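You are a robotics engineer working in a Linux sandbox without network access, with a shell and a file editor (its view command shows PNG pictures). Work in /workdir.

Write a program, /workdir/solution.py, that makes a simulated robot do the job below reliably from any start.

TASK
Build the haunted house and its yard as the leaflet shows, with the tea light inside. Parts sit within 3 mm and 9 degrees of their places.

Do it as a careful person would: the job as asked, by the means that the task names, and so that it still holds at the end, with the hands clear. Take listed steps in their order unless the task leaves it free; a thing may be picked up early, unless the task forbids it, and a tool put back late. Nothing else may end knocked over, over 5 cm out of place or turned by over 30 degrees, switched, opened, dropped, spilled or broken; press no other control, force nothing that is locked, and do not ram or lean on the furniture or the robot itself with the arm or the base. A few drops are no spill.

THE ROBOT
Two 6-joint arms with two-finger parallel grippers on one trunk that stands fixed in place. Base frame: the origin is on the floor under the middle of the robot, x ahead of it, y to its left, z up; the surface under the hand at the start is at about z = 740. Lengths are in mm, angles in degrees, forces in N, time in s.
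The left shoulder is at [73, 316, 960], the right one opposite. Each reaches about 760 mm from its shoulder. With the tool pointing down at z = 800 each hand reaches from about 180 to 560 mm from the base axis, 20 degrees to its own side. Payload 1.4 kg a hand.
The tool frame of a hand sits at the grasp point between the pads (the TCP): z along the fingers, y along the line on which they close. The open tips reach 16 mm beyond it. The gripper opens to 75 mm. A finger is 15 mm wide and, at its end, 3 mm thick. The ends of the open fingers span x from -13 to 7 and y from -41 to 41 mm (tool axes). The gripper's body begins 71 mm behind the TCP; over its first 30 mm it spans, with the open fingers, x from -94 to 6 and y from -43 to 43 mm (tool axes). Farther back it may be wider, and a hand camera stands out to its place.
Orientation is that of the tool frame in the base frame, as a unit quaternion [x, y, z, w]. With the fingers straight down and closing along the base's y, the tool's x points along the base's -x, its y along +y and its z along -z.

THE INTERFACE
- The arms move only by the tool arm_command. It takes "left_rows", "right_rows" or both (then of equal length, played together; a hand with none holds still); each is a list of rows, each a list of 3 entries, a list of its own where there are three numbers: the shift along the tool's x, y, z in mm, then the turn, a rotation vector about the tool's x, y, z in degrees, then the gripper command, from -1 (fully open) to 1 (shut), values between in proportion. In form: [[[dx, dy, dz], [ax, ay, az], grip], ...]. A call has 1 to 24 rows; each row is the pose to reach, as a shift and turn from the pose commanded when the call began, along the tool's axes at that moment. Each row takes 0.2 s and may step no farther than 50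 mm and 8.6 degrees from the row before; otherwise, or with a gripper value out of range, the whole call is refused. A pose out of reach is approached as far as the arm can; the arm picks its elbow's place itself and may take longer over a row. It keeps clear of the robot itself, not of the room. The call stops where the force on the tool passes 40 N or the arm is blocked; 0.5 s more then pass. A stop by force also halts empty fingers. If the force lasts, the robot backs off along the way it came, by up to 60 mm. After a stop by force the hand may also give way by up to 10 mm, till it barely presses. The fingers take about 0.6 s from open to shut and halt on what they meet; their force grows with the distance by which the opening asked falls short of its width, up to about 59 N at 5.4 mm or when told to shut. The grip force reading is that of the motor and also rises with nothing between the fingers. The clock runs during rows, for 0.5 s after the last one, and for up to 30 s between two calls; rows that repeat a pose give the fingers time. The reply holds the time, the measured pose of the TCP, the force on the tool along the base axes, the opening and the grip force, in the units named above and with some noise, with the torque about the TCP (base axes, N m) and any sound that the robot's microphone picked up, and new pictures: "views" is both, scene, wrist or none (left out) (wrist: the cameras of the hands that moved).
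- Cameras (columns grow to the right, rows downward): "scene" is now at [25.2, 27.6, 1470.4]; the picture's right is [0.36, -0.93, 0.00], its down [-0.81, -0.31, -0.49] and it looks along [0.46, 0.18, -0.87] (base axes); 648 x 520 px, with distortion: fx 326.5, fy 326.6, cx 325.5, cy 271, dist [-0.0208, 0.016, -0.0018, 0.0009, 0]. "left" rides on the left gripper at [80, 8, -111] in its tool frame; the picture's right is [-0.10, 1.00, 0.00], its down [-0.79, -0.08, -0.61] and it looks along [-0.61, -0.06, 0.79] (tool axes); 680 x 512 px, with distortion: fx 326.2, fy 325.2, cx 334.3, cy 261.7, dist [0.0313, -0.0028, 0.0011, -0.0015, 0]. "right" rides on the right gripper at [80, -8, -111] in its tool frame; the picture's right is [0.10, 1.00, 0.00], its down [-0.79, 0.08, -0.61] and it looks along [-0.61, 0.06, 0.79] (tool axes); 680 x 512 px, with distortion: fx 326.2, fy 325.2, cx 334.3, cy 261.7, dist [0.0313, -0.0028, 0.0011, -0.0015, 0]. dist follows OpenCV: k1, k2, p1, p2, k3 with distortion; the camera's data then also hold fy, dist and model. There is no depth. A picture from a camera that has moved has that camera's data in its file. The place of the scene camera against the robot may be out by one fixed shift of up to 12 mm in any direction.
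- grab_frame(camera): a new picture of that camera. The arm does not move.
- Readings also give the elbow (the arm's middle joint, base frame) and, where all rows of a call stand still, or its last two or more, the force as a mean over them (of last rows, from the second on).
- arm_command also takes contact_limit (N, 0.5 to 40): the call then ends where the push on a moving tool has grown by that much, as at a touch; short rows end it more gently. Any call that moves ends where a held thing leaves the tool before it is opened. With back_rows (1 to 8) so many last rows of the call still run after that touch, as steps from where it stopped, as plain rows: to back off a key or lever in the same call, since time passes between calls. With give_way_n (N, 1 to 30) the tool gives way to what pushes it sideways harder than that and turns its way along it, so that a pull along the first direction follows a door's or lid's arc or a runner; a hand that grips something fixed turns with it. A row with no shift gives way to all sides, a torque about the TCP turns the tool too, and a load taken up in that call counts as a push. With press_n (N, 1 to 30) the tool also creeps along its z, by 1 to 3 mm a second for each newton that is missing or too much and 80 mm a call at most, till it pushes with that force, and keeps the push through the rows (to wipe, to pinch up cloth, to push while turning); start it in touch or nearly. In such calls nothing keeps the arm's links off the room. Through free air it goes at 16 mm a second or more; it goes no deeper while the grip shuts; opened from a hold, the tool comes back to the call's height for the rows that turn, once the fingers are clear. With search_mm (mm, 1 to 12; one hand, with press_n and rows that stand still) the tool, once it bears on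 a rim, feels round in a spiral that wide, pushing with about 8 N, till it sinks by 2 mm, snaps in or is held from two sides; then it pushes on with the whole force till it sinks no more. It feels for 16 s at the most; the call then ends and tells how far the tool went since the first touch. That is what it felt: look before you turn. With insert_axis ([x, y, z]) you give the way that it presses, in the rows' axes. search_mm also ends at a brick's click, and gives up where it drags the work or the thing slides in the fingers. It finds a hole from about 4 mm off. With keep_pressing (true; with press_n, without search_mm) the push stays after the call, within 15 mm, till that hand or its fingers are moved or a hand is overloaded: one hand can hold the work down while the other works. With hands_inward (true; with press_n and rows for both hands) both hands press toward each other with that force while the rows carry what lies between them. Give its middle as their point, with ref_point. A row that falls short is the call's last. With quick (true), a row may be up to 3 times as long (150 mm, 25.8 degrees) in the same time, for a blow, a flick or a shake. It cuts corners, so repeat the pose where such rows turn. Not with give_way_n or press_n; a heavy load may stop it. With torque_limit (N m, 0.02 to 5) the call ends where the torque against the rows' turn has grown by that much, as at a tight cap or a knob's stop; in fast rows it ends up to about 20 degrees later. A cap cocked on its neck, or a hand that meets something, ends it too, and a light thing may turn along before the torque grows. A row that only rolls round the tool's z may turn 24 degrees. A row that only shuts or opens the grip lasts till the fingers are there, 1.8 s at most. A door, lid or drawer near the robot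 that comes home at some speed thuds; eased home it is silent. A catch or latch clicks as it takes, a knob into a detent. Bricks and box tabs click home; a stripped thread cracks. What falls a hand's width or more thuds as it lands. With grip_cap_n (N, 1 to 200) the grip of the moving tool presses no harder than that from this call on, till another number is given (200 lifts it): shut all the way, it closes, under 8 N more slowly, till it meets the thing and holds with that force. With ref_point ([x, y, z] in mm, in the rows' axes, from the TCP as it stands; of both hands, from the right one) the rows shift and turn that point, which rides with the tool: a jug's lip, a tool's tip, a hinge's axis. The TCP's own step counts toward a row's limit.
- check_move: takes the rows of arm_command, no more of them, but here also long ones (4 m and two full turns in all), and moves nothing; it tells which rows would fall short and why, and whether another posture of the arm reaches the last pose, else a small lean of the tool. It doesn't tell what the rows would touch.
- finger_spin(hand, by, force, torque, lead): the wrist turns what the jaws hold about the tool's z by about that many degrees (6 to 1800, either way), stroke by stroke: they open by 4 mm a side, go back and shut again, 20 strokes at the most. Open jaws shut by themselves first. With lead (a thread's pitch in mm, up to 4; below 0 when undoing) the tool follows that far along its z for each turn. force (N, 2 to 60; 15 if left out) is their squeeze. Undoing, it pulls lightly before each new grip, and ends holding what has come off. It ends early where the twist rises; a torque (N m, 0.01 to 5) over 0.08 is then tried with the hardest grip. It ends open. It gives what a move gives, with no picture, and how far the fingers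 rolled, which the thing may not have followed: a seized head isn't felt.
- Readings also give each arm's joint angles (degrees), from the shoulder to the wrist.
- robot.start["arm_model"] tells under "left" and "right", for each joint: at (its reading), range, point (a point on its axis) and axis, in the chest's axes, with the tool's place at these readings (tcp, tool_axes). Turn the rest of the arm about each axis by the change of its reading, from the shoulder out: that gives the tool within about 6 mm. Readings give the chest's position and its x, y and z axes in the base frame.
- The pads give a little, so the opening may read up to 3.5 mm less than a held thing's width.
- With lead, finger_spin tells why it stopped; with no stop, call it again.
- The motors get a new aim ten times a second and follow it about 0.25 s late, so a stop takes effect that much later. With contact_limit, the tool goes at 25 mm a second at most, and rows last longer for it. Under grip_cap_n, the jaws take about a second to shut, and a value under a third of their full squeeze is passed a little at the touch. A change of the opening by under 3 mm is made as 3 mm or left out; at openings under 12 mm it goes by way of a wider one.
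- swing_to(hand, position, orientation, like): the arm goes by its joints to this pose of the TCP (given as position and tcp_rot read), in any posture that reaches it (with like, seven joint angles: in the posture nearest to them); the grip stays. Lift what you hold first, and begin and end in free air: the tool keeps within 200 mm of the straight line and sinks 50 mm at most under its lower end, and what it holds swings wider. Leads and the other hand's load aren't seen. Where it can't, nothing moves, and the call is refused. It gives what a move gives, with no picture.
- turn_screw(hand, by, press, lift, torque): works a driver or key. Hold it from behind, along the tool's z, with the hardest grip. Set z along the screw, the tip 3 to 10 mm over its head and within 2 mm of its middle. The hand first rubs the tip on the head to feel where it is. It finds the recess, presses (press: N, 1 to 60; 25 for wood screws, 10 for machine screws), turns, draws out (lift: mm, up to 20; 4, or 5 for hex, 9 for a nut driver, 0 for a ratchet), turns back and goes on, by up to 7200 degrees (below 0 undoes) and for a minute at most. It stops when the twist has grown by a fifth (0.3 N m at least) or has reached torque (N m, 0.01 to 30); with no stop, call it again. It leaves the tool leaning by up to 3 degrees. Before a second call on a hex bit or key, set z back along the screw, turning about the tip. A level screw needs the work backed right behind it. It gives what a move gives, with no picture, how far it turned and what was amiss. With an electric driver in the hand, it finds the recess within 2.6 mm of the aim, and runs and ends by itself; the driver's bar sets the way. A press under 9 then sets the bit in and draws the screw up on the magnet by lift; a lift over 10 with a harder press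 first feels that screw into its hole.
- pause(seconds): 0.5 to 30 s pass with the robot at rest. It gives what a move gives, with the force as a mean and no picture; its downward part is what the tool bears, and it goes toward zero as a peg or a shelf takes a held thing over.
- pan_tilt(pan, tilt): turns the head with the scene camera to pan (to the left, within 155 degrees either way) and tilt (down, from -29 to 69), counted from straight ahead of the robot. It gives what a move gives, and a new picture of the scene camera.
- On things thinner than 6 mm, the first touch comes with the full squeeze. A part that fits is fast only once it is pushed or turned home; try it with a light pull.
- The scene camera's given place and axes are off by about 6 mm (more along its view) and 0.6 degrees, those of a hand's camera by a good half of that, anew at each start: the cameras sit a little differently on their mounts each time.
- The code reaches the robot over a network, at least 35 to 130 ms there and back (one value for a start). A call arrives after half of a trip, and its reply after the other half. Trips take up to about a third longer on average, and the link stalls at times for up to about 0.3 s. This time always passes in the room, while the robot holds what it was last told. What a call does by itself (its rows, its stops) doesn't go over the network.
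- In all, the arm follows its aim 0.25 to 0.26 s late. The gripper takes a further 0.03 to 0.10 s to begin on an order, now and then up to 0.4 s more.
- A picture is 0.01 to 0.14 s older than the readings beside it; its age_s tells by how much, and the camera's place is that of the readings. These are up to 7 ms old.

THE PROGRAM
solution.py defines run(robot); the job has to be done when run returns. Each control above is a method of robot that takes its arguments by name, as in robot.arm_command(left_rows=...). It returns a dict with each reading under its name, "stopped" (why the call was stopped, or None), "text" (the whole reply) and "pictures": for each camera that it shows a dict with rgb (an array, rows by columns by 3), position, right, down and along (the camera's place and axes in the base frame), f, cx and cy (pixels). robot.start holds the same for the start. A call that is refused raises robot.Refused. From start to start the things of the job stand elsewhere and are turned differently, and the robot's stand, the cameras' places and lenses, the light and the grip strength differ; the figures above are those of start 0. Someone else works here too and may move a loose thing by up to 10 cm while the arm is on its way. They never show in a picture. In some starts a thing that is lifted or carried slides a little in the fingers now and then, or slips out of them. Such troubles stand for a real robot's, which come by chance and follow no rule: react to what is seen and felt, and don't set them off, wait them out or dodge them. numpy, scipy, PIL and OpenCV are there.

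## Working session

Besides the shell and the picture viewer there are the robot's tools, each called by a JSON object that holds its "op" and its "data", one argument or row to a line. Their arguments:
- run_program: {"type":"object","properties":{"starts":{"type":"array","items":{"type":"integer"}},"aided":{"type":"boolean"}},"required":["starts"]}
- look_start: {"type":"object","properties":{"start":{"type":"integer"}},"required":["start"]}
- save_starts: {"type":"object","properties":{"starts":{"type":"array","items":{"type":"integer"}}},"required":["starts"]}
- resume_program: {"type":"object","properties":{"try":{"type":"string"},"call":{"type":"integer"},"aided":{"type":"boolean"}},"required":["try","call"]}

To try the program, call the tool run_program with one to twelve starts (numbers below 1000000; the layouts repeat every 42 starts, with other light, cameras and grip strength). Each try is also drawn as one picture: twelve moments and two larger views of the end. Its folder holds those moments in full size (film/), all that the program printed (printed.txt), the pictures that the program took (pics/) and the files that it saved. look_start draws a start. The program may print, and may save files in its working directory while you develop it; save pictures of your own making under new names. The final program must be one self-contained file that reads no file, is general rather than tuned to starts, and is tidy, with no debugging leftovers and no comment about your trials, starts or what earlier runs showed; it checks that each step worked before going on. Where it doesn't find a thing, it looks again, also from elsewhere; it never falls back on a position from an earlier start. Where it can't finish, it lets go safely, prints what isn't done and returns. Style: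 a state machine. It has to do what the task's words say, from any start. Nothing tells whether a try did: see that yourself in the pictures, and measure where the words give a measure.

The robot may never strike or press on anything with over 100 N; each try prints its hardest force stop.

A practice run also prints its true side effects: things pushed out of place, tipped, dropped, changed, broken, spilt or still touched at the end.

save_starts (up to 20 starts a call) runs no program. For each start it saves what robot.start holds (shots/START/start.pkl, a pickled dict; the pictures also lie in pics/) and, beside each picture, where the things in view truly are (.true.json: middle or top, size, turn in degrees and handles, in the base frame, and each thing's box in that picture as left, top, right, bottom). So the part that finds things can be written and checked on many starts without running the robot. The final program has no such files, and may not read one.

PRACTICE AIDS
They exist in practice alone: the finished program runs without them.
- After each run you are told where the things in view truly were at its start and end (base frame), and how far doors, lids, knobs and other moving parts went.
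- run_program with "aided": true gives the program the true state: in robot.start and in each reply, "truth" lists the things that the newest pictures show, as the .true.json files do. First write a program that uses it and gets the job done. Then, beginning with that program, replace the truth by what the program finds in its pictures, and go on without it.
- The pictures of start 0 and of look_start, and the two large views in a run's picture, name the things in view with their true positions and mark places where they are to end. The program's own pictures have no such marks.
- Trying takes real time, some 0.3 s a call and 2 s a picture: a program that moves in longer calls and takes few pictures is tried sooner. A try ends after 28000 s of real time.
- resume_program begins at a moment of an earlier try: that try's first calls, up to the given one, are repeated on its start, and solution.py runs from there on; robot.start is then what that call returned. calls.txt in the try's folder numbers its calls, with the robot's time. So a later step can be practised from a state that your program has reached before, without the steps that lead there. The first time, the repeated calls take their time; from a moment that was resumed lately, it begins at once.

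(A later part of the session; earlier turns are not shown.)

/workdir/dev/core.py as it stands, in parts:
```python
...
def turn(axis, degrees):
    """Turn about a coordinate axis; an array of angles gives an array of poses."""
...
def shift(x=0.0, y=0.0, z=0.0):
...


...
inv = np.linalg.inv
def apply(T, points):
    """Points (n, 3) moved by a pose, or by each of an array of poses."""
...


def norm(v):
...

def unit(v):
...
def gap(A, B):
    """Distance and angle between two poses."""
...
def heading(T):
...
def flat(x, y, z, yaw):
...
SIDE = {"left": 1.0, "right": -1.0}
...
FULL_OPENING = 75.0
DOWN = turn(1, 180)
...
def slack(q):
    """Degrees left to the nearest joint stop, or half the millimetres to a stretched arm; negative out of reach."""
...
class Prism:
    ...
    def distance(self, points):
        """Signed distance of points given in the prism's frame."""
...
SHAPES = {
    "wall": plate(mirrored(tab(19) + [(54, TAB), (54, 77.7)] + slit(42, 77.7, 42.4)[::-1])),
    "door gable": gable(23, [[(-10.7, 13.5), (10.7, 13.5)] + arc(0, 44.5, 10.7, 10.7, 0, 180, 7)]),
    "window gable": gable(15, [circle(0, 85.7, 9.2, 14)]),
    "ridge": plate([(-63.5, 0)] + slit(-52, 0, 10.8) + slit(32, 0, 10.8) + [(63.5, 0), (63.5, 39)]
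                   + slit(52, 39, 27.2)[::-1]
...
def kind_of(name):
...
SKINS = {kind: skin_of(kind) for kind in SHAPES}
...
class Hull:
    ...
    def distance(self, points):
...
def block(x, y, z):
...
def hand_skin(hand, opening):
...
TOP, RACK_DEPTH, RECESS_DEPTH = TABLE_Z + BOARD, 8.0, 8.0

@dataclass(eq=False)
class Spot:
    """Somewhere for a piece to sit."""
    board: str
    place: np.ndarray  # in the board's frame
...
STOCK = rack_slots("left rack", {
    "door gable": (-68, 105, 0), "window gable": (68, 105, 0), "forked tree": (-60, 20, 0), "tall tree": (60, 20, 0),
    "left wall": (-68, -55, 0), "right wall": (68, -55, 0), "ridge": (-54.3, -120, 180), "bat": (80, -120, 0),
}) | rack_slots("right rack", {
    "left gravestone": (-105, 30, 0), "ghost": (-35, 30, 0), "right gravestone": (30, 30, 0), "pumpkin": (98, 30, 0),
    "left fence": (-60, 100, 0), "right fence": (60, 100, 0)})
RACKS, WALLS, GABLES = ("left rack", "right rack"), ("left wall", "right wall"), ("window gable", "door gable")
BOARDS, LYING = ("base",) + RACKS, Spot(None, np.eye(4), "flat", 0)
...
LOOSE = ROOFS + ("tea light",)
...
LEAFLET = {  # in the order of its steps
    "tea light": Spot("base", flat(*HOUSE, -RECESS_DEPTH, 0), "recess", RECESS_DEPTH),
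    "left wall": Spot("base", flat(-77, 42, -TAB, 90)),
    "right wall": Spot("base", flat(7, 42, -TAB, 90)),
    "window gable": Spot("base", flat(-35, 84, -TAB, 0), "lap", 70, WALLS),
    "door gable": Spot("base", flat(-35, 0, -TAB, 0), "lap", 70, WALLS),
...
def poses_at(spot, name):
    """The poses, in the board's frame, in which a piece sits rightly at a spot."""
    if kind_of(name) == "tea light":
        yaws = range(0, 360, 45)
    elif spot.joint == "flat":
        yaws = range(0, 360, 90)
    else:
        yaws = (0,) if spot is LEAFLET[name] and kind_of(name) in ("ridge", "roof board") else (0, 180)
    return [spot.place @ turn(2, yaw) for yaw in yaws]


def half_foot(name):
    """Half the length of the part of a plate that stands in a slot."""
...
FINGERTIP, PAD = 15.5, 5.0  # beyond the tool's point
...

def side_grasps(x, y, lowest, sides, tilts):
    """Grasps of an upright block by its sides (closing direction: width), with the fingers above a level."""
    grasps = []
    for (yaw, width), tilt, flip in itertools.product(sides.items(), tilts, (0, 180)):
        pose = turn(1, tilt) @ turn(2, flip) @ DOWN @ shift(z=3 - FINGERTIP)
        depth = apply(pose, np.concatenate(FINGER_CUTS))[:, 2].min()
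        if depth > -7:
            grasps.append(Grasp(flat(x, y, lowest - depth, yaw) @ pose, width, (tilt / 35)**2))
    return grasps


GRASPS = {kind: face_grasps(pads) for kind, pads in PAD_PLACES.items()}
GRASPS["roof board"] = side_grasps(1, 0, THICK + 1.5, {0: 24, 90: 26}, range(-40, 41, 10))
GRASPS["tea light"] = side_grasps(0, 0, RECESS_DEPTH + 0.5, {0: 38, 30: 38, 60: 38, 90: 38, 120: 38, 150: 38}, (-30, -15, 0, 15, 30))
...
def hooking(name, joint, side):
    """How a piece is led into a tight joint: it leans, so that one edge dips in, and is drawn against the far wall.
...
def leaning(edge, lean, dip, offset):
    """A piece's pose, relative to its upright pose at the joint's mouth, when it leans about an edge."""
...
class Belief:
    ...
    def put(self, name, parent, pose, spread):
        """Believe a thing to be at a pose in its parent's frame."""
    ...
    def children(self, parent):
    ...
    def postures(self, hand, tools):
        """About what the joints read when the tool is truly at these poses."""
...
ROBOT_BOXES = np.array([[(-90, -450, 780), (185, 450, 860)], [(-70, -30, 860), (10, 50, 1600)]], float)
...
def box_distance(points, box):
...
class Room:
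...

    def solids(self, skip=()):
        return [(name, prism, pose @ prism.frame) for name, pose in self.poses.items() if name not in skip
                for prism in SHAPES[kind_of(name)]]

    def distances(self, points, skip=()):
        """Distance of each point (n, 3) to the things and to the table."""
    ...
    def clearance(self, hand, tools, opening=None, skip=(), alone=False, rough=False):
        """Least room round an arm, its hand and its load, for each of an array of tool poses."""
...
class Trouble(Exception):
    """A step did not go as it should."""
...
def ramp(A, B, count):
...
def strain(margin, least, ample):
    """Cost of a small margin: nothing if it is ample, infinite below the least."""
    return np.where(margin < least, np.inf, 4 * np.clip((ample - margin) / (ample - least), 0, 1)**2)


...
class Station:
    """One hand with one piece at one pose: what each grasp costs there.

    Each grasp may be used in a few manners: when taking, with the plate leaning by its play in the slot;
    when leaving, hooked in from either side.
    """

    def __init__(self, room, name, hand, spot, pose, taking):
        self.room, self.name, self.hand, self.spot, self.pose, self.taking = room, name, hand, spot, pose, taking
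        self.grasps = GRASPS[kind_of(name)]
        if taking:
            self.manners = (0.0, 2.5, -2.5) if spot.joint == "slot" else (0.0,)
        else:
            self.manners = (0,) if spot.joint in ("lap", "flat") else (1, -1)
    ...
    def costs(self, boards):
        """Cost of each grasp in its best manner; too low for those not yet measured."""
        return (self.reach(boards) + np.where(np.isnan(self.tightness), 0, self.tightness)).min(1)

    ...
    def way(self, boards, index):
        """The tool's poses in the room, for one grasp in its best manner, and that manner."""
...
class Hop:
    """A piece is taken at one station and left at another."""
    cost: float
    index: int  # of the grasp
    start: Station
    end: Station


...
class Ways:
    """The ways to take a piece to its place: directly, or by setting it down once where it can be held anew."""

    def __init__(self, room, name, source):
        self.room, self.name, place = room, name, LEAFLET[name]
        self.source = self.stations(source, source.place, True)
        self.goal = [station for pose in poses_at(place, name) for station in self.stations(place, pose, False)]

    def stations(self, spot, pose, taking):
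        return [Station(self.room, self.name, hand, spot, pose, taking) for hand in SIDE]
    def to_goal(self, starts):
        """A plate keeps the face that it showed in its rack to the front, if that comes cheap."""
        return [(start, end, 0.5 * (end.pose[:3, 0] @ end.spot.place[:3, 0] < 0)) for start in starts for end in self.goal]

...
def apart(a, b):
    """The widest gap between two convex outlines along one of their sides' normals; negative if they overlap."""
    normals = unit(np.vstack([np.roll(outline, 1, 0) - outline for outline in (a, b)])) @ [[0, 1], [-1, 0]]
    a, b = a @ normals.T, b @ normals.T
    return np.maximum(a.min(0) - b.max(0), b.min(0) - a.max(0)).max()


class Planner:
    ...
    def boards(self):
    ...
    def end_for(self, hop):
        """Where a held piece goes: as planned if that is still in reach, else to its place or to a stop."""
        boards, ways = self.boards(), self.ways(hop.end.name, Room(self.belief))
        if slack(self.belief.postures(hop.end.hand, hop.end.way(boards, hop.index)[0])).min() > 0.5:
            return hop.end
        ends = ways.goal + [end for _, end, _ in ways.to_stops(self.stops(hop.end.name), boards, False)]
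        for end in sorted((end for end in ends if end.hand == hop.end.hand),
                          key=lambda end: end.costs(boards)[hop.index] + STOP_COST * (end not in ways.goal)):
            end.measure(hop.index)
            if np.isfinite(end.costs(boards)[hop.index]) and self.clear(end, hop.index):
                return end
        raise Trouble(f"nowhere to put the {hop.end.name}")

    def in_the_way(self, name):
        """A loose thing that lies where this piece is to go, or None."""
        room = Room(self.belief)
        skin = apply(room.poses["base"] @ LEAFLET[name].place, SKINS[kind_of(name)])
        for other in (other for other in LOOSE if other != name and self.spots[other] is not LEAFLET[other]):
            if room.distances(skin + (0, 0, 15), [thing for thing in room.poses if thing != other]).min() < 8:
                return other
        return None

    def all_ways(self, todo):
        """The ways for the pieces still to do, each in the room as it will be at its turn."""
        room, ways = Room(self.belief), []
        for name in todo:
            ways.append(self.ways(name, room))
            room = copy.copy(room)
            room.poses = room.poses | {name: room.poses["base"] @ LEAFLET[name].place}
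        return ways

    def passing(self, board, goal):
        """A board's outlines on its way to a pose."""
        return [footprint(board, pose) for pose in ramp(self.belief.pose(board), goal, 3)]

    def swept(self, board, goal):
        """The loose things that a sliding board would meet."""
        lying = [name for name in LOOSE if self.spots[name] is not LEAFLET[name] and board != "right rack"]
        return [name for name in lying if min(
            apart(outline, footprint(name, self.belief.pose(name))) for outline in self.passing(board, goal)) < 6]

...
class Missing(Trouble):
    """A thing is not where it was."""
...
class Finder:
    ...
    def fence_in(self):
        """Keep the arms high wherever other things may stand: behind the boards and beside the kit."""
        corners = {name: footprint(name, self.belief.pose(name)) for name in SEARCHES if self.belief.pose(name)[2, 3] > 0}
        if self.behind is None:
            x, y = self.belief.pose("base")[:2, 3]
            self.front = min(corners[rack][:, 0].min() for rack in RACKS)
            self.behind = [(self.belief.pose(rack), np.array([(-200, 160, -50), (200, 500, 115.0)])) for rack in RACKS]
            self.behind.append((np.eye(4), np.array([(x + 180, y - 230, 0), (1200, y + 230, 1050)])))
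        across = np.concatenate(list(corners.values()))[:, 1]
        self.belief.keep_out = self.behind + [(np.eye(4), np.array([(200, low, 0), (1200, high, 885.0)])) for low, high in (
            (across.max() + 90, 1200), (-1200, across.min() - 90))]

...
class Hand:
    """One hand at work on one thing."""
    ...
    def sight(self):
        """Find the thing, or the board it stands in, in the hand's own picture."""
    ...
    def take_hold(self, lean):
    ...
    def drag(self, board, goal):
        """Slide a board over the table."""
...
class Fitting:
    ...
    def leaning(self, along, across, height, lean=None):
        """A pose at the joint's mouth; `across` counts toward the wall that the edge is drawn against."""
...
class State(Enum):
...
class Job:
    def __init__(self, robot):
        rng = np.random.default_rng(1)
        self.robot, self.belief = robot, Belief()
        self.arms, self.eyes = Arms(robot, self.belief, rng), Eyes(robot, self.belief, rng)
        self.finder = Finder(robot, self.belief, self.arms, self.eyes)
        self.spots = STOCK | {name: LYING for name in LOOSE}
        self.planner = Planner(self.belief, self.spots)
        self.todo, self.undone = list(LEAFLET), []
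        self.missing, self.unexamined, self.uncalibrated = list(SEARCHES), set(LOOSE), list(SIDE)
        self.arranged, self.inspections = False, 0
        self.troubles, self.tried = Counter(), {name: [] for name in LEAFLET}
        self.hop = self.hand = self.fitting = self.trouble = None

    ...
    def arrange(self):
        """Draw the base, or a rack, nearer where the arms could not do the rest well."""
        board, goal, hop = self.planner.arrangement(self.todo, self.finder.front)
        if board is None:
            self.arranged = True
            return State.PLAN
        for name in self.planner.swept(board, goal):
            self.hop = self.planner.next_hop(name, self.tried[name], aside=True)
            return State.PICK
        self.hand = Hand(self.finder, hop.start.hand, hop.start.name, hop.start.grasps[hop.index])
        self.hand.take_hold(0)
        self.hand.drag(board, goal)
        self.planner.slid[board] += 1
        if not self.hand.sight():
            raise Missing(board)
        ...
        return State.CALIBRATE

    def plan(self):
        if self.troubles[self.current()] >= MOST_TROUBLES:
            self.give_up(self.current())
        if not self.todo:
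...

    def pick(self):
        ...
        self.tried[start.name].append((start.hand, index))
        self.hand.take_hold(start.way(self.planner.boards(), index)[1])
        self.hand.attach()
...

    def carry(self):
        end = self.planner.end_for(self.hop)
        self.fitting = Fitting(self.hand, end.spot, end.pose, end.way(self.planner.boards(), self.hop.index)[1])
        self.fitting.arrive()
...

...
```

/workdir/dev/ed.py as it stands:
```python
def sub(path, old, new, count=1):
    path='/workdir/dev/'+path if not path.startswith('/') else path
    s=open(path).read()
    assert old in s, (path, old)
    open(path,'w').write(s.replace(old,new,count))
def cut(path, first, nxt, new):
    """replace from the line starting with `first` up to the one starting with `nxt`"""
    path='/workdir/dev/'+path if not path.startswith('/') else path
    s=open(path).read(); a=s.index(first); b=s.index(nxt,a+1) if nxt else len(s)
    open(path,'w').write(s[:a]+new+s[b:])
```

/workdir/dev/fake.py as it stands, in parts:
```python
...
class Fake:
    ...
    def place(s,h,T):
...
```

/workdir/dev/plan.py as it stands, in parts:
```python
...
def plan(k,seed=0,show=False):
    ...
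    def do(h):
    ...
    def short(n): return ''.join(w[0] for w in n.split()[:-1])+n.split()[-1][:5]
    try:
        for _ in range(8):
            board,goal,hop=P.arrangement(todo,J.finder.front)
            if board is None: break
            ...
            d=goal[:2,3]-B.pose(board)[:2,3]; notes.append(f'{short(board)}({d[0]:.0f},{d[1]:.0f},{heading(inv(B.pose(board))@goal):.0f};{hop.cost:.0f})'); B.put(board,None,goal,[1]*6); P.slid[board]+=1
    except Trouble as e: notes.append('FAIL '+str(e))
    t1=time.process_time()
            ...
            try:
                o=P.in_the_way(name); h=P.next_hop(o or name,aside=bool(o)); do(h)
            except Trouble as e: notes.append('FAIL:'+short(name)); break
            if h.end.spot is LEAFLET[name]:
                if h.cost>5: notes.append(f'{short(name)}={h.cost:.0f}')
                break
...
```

View /workdir/tmp/g0.png

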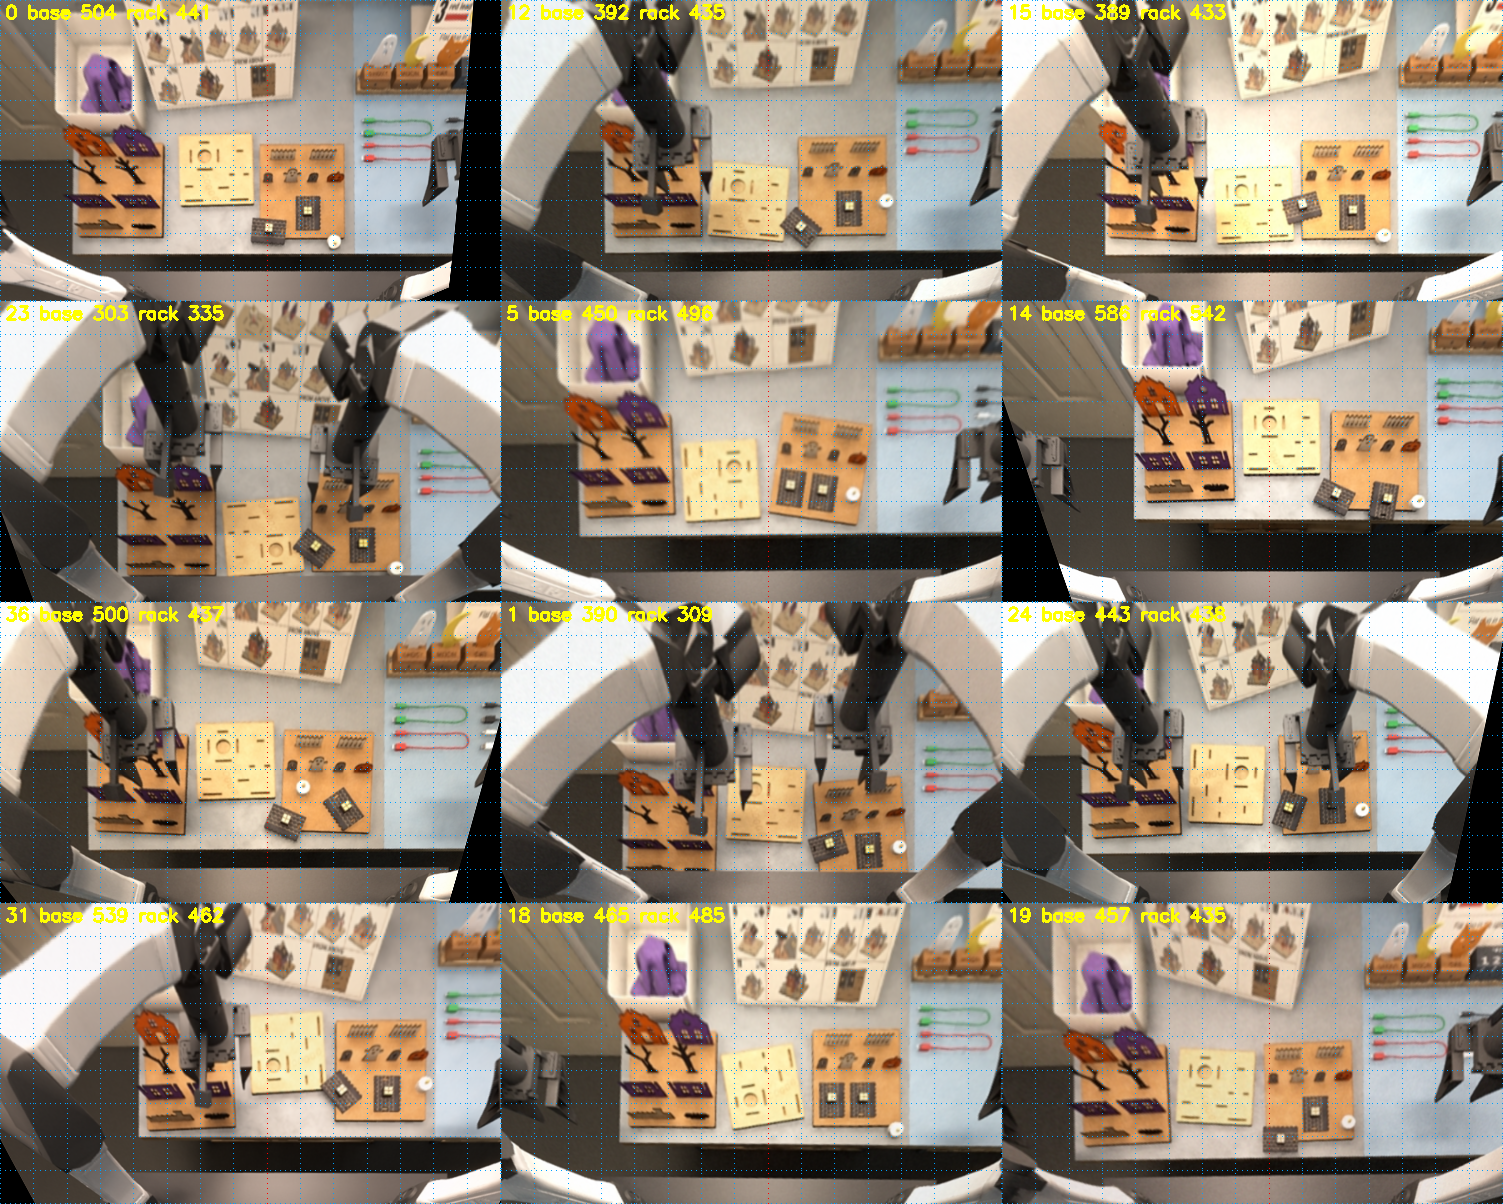

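```bash
cd /workdir/dev && cat > src/60_planning.py <<'E'
# --------------------------------------------------------------------------
# Planning: which hand takes a piece, how, and whether it is set down on the way
# --------------------------------------------------------------------------

BACK_OFF, HOVER = 32.0, 13.0  # from a grasp along the fingers; over a joint
TAKING_GAP, LEAVING_GAP = 17.0, 9.5  # how much wider than the piece the jaws open
STOP_COST, SLIDE_COST, NO_WAY = 5.0, 6.0, 60.0
OUTLIERS = block((-94, 6), (-46, 46), (-66,)) + block((95,), (-22, 22), (-105,)) + block((-80, -8), (-36, 36), (-170,))
LAY_BYS = [Spot(board, flat(x, y, 0, yaw), "flat", 0) for board, x, y, yaw in (
    ("base", 55, -62, 90), ("base", 0, -62, 90), ("base", -55, -62, 90), ("base", 72, -50, 0), ("base", 72, 45, 0),
    ("right rack", -70, -70, 0), ("right rack", 0, -70, 0), ("right rack", 70, -70, 0))]


def strain(margin, least, ample):
    """Cost of a small margin: nothing if it is ample, infinite below the least."""
    return np.where(margin < least, np.inf, 4 * np.clip((ample - margin) / (ample - least), 0, 1)**2)


def jaw_gap(grasp, taking):
    return min(grasp.width + (TAKING_GAP if taking else LEAVING_GAP), FULL_OPENING)


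class Station:
    """One hand with one piece at one pose: what each grasp costs there.

    Each grasp may be used in a few manners: when taking, with the plate leaning by its play in the slot;
    when leaving, hooked in from either side.
    """

    def __init__(self, room, name, hand, spot, pose, taking):
        self.room, self.name, self.hand, self.spot, self.pose, self.taking = room, name, hand, spot, pose, taking
        self.grasps, self.board = GRASPS[kind_of(name)], room.poses.get(spot.board, np.eye(4))
        if taking:
            self.manners = (0.0, 2.5, -2.5) if spot.joint == "slot" else (0.0,)
        else:
            self.manners = (0,) if spot.joint in ("lap", "flat") else (1, -1)
        self.tightness = np.full((len(self.grasps), len(self.manners)), np.nan)

    @cached_property
    def tools(self):
        """Tool poses in the room, by grasp, manner and moment."""
        grips, mouth, tools = np.array([grasp.pose for grasp in self.grasps]), shift(z=self.spot.stroke), []
        for manner in self.manners:
            seat = self.board @ self.pose @ turn(0, manner * self.taking)
            moments = [seat @ grips, seat @ grips @ shift(z=-BACK_OFF), seat @ mouth @ shift(z=HOVER) @ grips]
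            if manner and not self.taking:
                edge, draw, lean, dip = hooking(self.name, self.spot.joint, manner)
                moments += [seat @ mouth @ leaning(edge, lean, dip, offset) @ grips
                            for offset in ((0, 0, -2), (0, -3 * draw, HOVER))]
            tools.append(np.stack(moments, 1))
        return np.stack(tools, 1)

    def reach_after(self, move):
        """Cost of the reach, by grasp and manner, if the board were moved so."""
        tools = move @ self.tools
        least = slack(self.room.belief.postures(self.hand, tools)).min(2)
        from_trunk = box_distance(apply(tools, OUTLIERS), ROBOT_BOXES[0]).min((2, 3))
        return (strain(least, 1.0 if self.taking else 2.0, 9.0) + strain(from_trunk, 4, 20)
                + np.abs(self.manners) * self.taking * 0.6)

    @cached_property
    def reach(self):
        return self.reach_after(np.eye(4))

    def costs(self, move=None):
        """Cost of each grasp in its best manner; too low for those not yet measured."""
        reach = self.reach if move is None else self.reach_after(move)
        return (reach + np.where(np.isnan(self.tightness), 0, self.tightness)).min(1)

    def measure(self, index):
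        """Work out how much room a grasp leaves round the hand and the arm."""
        if np.isnan(self.tightness[index, 0]):
            tools = self.tools[index]
            least = self.room.emptied().clearance(self.hand, tools.reshape(-1, 4, 4), jaw_gap(self.grasps[index], self.taking),
                                                  [self.name], alone=True).reshape(len(tools), -1).min(1)
            self.tightness[index] = strain(least, 0.4, 1.5) if self.spot.joint == "recess" else strain(least, 2.0, 9.0)

    def manner(self, index):
        self.measure(index)
        return self.manners[(self.reach[index] + self.tightness[index]).argmin()]


@dataclass
class Hop:
    """A piece is taken at one station and left at another."""
    cost: float
    index: int  # of the grasp
    start: Station
    end: Station


def best_hop(pairs, bar=NO_WAY, tried=()):
    """The cheapest hop between pairs of stations, each pair with an extra cost; rather not a grasp already tried."""
    def totals(start, end, extra):
        habit = [grasp.cost + 2.0 * tried.count((start.hand, i)) for i, grasp in enumerate(start.grasps)]
        return start.costs() + end.costs() + extra + habit

    pairs = [pair for pair in pairs if pair[0].hand == pair[1].hand and np.isfinite(pair[0].costs()).any()]
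    table = np.array([totals(*pair) for pair in pairs] or [[np.inf]])
    while table.min() < bar:
        row, index = np.unravel_index(table.argmin(), table.shape)
        start, end, extra = pairs[row]
        end.measure(index)
        if np.isfinite(end.costs()[index]):
            start.measure(index)
        cost = totals(start, end, extra)[index]
        if cost <= table[row, index]:
            return Hop(cost, index, start, end)
        table[row, index] = cost
    return None


class Ways:
    """The ways to take a piece to its place: directly, or by setting it down once where it can be held anew."""

    def __init__(self, room, spots, name):
        self.room, self.spots, self.name, source = room, spots, name, spots[name]
        source = replace(source, place=inv(room.poses.get(source.board, np.eye(4))) @ room.poses[name])
        self.source = self.stations(source, source.place, True)
        self.goal = [station for pose in poses_at(LEAFLET[name], name) for station in self.stations(LEAFLET[name], pose, False)]

    def stations(self, spot, pose, taking):
        return [Station(self.room, self.name, hand, spot, pose, taking) for hand in SIDE]

    def to_goal(self, starts):
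        """A plate keeps the face that it showed in its rack to the front, if that comes cheap."""
        return [(start, end, 0.5 * (end.pose[:3, 0] @ end.spot.place[:3, 0] < 0)) for start in starts for end in self.goal]

    def stops(self):
        """Free spots where the piece can be set down for a while, those that both hands reach well first."""
        room, name = self.room, self.name
        taken = [spot for other, spot in self.spots.items() if other != name]
        spots = LAY_BYS if name in LOOSE else [
            spot for owner, spot in [*LEAFLET.items(), *STOCK.items()]
            if spot.joint == "slot" and spot is not LEAFLET[name] and spot not in taken and half_foot(owner) >= half_foot(name)]
        for spot in sorted(spots, key=lambda spot: norm((room.poses[spot.board] @ spot.place)[:2, 3] - (330, 0))):
            for pose in poses_at(spot, name):
                skin = apply(room.poses[spot.board] @ pose, SKINS[kind_of(name)]) + (0, 0, 4)
                if room.distances(skin, [name, spot.board]).min() > 3:
                    yield spot, pose

    def by_stop(self, tried=(), bar=NO_WAY, onward=True):
        best = None
        for spot, pose in self.stops():
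            first = best_hop(itertools.product(self.source, self.stations(spot, pose, False), [STOP_COST]), bar, tried)
            rest = first and onward and best_hop(self.to_goal(self.stations(spot, pose, True)), bar - first.cost)
            if rest or first and not onward:
                best = replace(first, cost=first.cost + (rest.cost if rest else 0))
                bar = best.cost - 1
                if bar < STOP_COST + 2.5:
                    break
        return best

    def best(self, tried=()):
        """The first hop of the best way, with the cost of the whole way; None if there is none."""
        direct = best_hop(self.to_goal(self.source), tried=tried)
        if direct and direct.cost < STOP_COST + 3 or not (self.served(self.source) and self.served(self.goal)):
            return direct
        return self.by_stop(tried, direct.cost - 1 if direct else NO_WAY) or direct

    @staticmethod
    def served(stations):
        """Whether any grasp will do at one end of the way."""
        return best_hop((station, station, 0) for station in stations) is not None

    def estimate(self, moves):
        """A quick and hopeful guess of the cost, if some boards were moved."""
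        def by_hand(stations):
            costs = [station.costs(moves.get(station.spot.board)) for station in stations]
            return np.reshape(costs, (-1, len(SIDE), len(costs[0]))).min(0)

        habit = np.array([grasp.cost for grasp in self.source[0].grasps])
        source, goal = by_hand(self.source) + habit, by_hand(self.goal)
        return min((source + goal).min(), STOP_COST + 2 + min(source.min(), NO_WAY) + min((goal + habit).min(), NO_WAY))


def footprint(name, pose):
    box = SHAPES[kind_of(name)][0].box
    return apply(pose, block(box[:, 0], box[:, 1], (0,)))[[0, 2, 3, 1], :2]


def apart(a, b):
    """The widest gap between two convex outlines along one of their sides' normals; negative if they overlap."""
    normals = unit(np.vstack([np.roll(outline, 1, 0) - outline for outline in (a, b)])) @ [[0, 1], [-1, 0]]
    a, b = a @ normals.T, b @ normals.T
    return np.maximum(a.min(0) - b.max(0), b.min(0) - a.max(0)).max()


@dataclass
class Slide:
    """A board is drawn over the table to a new pose."""
    cost: float
    board: str
    goal: np.ndarray
    handle: Hop = None


class Planner:
    def __init__(self, belief, spots):
        self.belief, self.spots, self.slid = belief, spots, Counter()

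    def next_hop(self, name, tried, aside=False):
        ways = Ways(Room(self.belief), self.spots, name)
        hop = ways.by_stop(tried, onward=False) if aside else ways.best(tried)
        if hop is None:
            raise Trouble(f"no way to move the {name}")
        return hop

    def end_for(self, hop):
        """Where a held piece goes: as planned if that is still in reach, else to its place or to a stop."""
        ways, hand = Ways(Room(self.belief), self.spots, hop.end.name), hop.end.hand
        stops = (station for spot, pose in ways.stops() for station in ways.stations(spot, pose, False))
        for end in itertools.chain(ways.stations(hop.end.spot, hop.end.pose, False), ways.goal, stops):
            if end.hand == hand:
                end.measure(hop.index)
                if np.isfinite(end.costs()[hop.index]):
                    return end
        return hop.end

    def in_the_way(self, name):
        """A loose thing that lies where this piece is to go, or None."""
        room = Room(self.belief)
        skin = apply(room.poses["base"] @ LEAFLET[name].place, SKINS[kind_of(name)])
        for other in (other for other in LOOSE if other != name and self.spots[other] is not LEAFLET[other]):
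            if room.distances(skin + (0, 0, 15), [thing for thing in room.poses if thing != other]).min() < 8:
                return other
        return None

    def all_ways(self, room, todo):
        """The ways for the pieces still to do, each in the room as it will be at its turn."""
        spots, ways = self.spots, []
        for name in todo:
            ways.append(Ways(room, spots, name))
            room, spots = room.with_poses({name: room.poses["base"] @ LEAFLET[name].place}), spots | {name: LEAFLET[name]}
        return ways

    def passing(self, board, goal):
        """A board's outlines on its way to a pose."""
        return [footprint(board, pose) for pose in ramp(self.belief.pose(board), goal, 3)]

    def swept(self, slide):
        """The loose things that a sliding board would meet."""
        lying = [name for name in LOOSE if self.spots[name].board != slide.board and slide.board != "right rack"]
        return [name for name in lying if min(apart(outline, footprint(name, self.belief.pose(name)))
                                              for outline in self.passing(slide.board, slide.goal)) < 6]

    def slides(self, board, shifts, turns, front):
        """The slides on which a board neither meets another nor leaves the table."""
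        here, slides = self.belief.pose(board), []
        others = [footprint(name, self.belief.pose(name)) for name in BOARDS if name != board]
        least = [min(4.0, apart(footprint(board, here), other)) - 0.1 for other in others]
        for (x, y), yaw in itertools.product(shifts, turns):
            slide = Slide(SLIDE_COST * (1 + 3 * self.slid[board]), board, flat(here[0, 3] + x, here[1, 3] + y, TOP, heading(here) + yaw))
            if slide.goal[0, 3] > front + 50 and all(apart(outline, other) > room for outline in self.passing(board, slide.goal)
                                                     for other, room in zip(others, least)):
                overhang = max(0.0, front + 110 - slide.goal[0, 3])
                slide.cost += STOP_COST * len(self.swept(slide)) + math.hypot(x, y) / 60 + abs(yaw) / 20 + overhang / 15
                slides.append(slide)
        return slides

    def handle(self, slide):
        """The best way to hold a board all along a slide: by itself or by a plate that stands in it."""
        room, pairs = Room(self.belief), []
        moved = room.moved(slide.board, slide.goal)
        names = [slide.board] if slide.board == "base" else self.belief.children(slide.board)
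        for name, hand in itertools.product(names, SIDE):
            spot = Spot(slide.board, inv(room.poses[slide.board]) @ room.poses[name], "flat", 0)
            pairs.append((*(Station(r, name, hand, spot, spot.place, True) for r in (room, moved)), norm(spot.place[:2, 3]) / 60))
        return best_hop(pairs)

    def best_slide(self, slides, ways, costs, todo):
        """The slide that makes the rest of the job cheapest; None if the board is best left."""
        room, best, bar = Room(self.belief), None, sum(costs)
        hard = [ways[i] for i in np.argsort(costs)[::-1][:7]]
        guesses = [slide.cost + sum(way.estimate({slide.board: slide.goal @ inv(room.poses[slide.board])}) for way in hard)
                   for slide in slides]
        judged = []
        for slide in (slides[i] for i in np.argsort(guesses)):
            if len(judged) == (3 if bar < NO_WAY else 8):
                break
            if any(gap(slide.goal, goal)[0] + 1.5 * gap(slide.goal, goal)[1] < 38 for goal in judged):
                continue
            slide.handle = self.handle(slide)
            if slide.handle:
                judged.append(slide.goal)
                total, after = slide.cost, self.all_ways(room.moved(slide.board, slide.goal), todo)
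                for i in np.argsort(costs)[::-1]:
                    total += self.cost(after[i]) if total < bar else 0
                if total < bar:
                    best, bar = slide, total
        return best

    def cost(self, ways):
        hop = ways.best()
        return hop.cost if hop else NO_WAY * (3 - ways.served(ways.source) - ways.served(ways.goal))

    def arrangement(self, todo, front):
        """The next slide that is worth while, or None."""
        ways = self.all_ways(Room(self.belief), todo)
        costs = [self.cost(way) for way in ways]
        for rack in (rack for rack in RACKS if not self.slid[rack]):
            if any(self.spots[way.name].board == rack and not way.served(way.source) for way in ways):
                shifts = [(x, y) for x in (-20, -38) for y in (-15, 0, 15)]
                slide = self.best_slide(self.slides(rack, shifts, (-6, 0, 6), front), ways, costs, todo)
                if slide:
                    return slide
        if self.slid["base"] > 2 or max(costs) < 12 + 10 * self.slid["base"]:
            return None
        shifts = itertools.product(range(60, -220, -30), range(-60, 61, 20))
        return self.best_slide(self.slides("base", shifts, range(-20, 21, 10), front), ways, costs, todo)
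E
python - <<'E'
from ed import *
sub('src/35_room.py','''    def solids(self''','''    def with_poses(self, poses):
        room = copy.copy(self)
        room.poses = self.poses | poses
        return room

    def moved(self, board, pose):
        """The room after a board has moved, with what stands on it."""
        move = pose @ inv(self.poses[board])
        return self.with_poses({name: move @ self.poses[name] for name in [board] + self.belief.children(board)})

    def emptied(self):
        """The room with nothing in the hands."""
        room = copy.copy(self)
        room.loads = {hand: [] for hand in SIDE}
        return room

    def solids(self''')
sub('src/28_kit.py','''    elif spot.joint == "flat":
        yaws = range(0, 360, 90)
''','')
sub('src/28_kit.py','''GRASPS["roof board"] =''','''for kind, (height, width) in EDGE_PLACES.items():
    GRASPS[kind] += edge_grasps(kind, height, width)
GRASPS["roof board"] =''')
sub('src/28_kit.py','''def side_grasps(''','''def edge_grasps(kind, height, width):
    """Grasps of a narrow plate by its two edges, which let the hand lean out of the plate's plane."""
    grasps = [Grasp(flat(0, 0, height, 90) @ turn(1, tilt) @ turn(2, flip) @ DOWN @ shift(z=-PAD), width, 3 + (tilt / 60)**2)
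              for tilt in range(-60, 61, 15) for flip in (0, 180)]
    prism = SHAPES[kind][0]
    return [grasp for grasp in grasps
            if prism.distance(apply(inv(prism.frame) @ grasp.pose, hand_skin("left", width + 9))).min() > 2]


def side_grasps(''')
sub('src/28_kit.py','''

@dataclass
class Grasp''','''EDGE_PLACES = {"gravestone": (27, 27.0), "forked tree": (40, 18.8), "tall tree": (55, 19.0), "ghost": (23, 34.8)}  # height, width


@dataclass
class Grasp''')
sub('src/65_finding.py','''            x, y = self.belief.pose("base")[:2, 3]
''','''            x, y = np.mean([self.belief.pose(rack)[:2, 3] for rack in RACKS], 0)
''')
sub('src/65_finding.py','''            self.behind = [(self.belief.pose(rack), np.array([(-200, 160, -50), (200, 500, 115.0)])) for rack in RACKS]
            self.behind.append((np.eye(4), np.array([(x + 180, y - 230, 0), (1200, y + 230, 1050)])))
''','''            self.behind = [(self.belief.pose("left rack"), np.array([(-200, 160, -50), (170, 500, 115.0)])),
                           (np.eye(4), np.array([(x + 215, -1200, 0), (1200, 1200, 1050)]))]
''')
sub('src/65_finding.py','across.max() + 90, 1200), (-1200, across.min() - 90)','across.max() + 120, 1200), (-1200, across.min() - 120)')
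sub('src/65_finding.py','(1200, high, 885.0)','(1200, high, 860.0)')
j='src/80_job.py'
cut(j,'        board, goal, hop = self.planner.arrangement','    def plan(self)','''        self.slide = self.slide or self.planner.arrangement(self.todo, self.finder.front)
        if self.slide is None:
            self.arranged = True
            return State.PLAN
        for name in self.planner.swept(self.slide):
            self.hop = self.planner.next_hop(name, self.tried[name], aside=True)
            return State.PICK
        slide, self.slide = self.slide, None
        start = slide.handle.start
        self.hand = Hand(self.finder, start.hand, start.name, start.grasps[slide.handle.index])
        self.hand.take_hold(0)
        self.planner.slid[slide.board] += 1
        self.hand.drag(slide.board, slide.goal)
        if not self.hand.sight():
            raise Missing(slide.board)
        self.unexamined |= {name for name in LOOSE if slide.board == "right rack"}
        return State.CALIBRATE

''')
sub(j,'self.hop = self.hand =','self.slide = self.hop = self.hand =')
sub(j,'start.way(self.planner.boards(), index)[1]','start.manner(index)')
sub(j,'end.way(self.planner.boards(), self.hop.index)[1]','end.manner(self.hop.index)')
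cut('plan.py',"            board,goal,hop=P.arr","    except Trouble as e: notes.append('FAIL '","""            sl=P.arrangement(todo,J.finder.front)
            if sl is None: break
            board,goal,hop=sl.board,sl.goal,sl.handle
            for n in P.swept(sl): do(P.next_hop(n,[],aside=True)); notes.append('aside:'+short(n))
            if P.swept(sl): notes.append('STILL')
            d=goal[:2,3]-B.pose(board)[:2,3]; notes.append(f'{short(board)}({d[0]:.0f},{d[1]:.0f},{heading(inv(B.pose(board))@goal):.0f};{hop.cost:.0f})'); B.put(board,None,goal,[1]*6); P.slid[board]+=1
""")
sub('plan.py','P.next_hop(o or name,aside=bool(o))','P.next_hop(o or name,[],aside=bool(o))')
sub('plan.py',"                if h.cost>5: notes","                if 4<h.start.grasps[h.index].width and name not in LOOSE: notes.append('E:'+short(name))\n                if h.cost>6: notes")
E
./build.sh; python -c "
from core import *
print({k:[round(math.degrees(math.asin(g.pose[1,2]))) for g in v if g.width>4] for k,v in GRASPS.items() if k in EDGE_PLACES})"; timeout 300 python plan.py 0 18 12
```

```text
{'forked tree': [60, 45, 30, -30, -45, -60], 'tall tree': [60, 45, -45, -60], 'ghost': [60, 45, -45, -60], 'gravestone': [60, 60, 45, 45, 30, 30, 15, 15, 0, 0, -15, -15, -30, -30, -45, -45, -60, -60]}
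 0 base 504,149,-89 front 290 cpu 23+4 base(-90,20,-10;3) stop:ridge10 stop:pumpk5 stop:ghost5Traceback (most recent call last):
  File "/workdir/dev/plan.py", line 36, in <module>
    for a in sys.argv[1:]: plan(int(a))
                           ~~~~^^^^^^^^
  File "/workdir/dev/plan.py", line 15, in plan
    sl=P.arrangement(todo,J.finder.front)
  File "/workdir/dev/core.py", line 1685, in arrangement
    slide = self.best_slide(self.slides(rack, shifts, (-6, 0, 6), front), ways, costs, todo)
  File "/workdir/dev/core.py", line 1664, in best_slide
    slide.handle = self.handle(slide)
                   ~~~~~~~~~~~^^^^^^^
  File "/workdir/dev/core.py", line 1650, in handle
    return best_hop(pairs)
  File "/workdir/dev/core.py", line 1480, in best_hop
    table = np.array([totals(*pair) for pair in pairs] or [[np.inf]])
ValueError: setting an array element with a sequence. The requested array has an inhomogeneous shape after 1 dimensions. The detected shape was (10,) + inhomogeneous part.
```

```bash
cd /workdir; ls dev dev/src; wc -l dev/src/*.py
```

```text
dev:
__pycache__
arm0.py
basefit.py
basegeo.npy
build.sh
calfit.py
core.py
ed.py
exp.py
f1.py
f2.py
fake.py
fing.py
fing2.py
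fing3.py
flat.py
flat2.py
flat3.py
flat4.py
harness.py
hov.py
kin.py
kinfit.py
lay
lay.py
load.py
m1.py
m10.py
m11.py
m12.py
m13.py
m14.py
m2.py
m3.py
m4.py
m5.py
m6.py
m7.py
m8.py
m9.py
mont.py
mount_left.npy
mount_right.npy
o1.py
plan.py
pre.pkl
reach.py
reach2.py
reach3.py
shapes.py
show.py
src
steps.py
t_cal.py
t_scene.py
vis0.py

dev/src:
10_geometry.py
20_models.py
25_bodies.py
28_kit.py
30_belief.py
35_room.py
40_vision.py
45_eyes.py
50_moving.py
60_planning.py
65_finding.py
70_skills.py
80_job.py
   156 dev/src/10_geometry.py
   175 dev/src/20_models.py
    94 dev/src/25_bodies.py
   136 dev/src/28_kit.py
   159 dev/src/30_belief.py
   185 dev/src/35_room.py
   202 dev/src/40_vision.py
   132 dev/src/45_eyes.py
   127 dev/src/50_moving.py
   310 dev/src/60_planning.py
   189 dev/src/65_finding.py
   281 dev/src/70_skills.py
   185 dev/src/80_job.py
  2331 total
```

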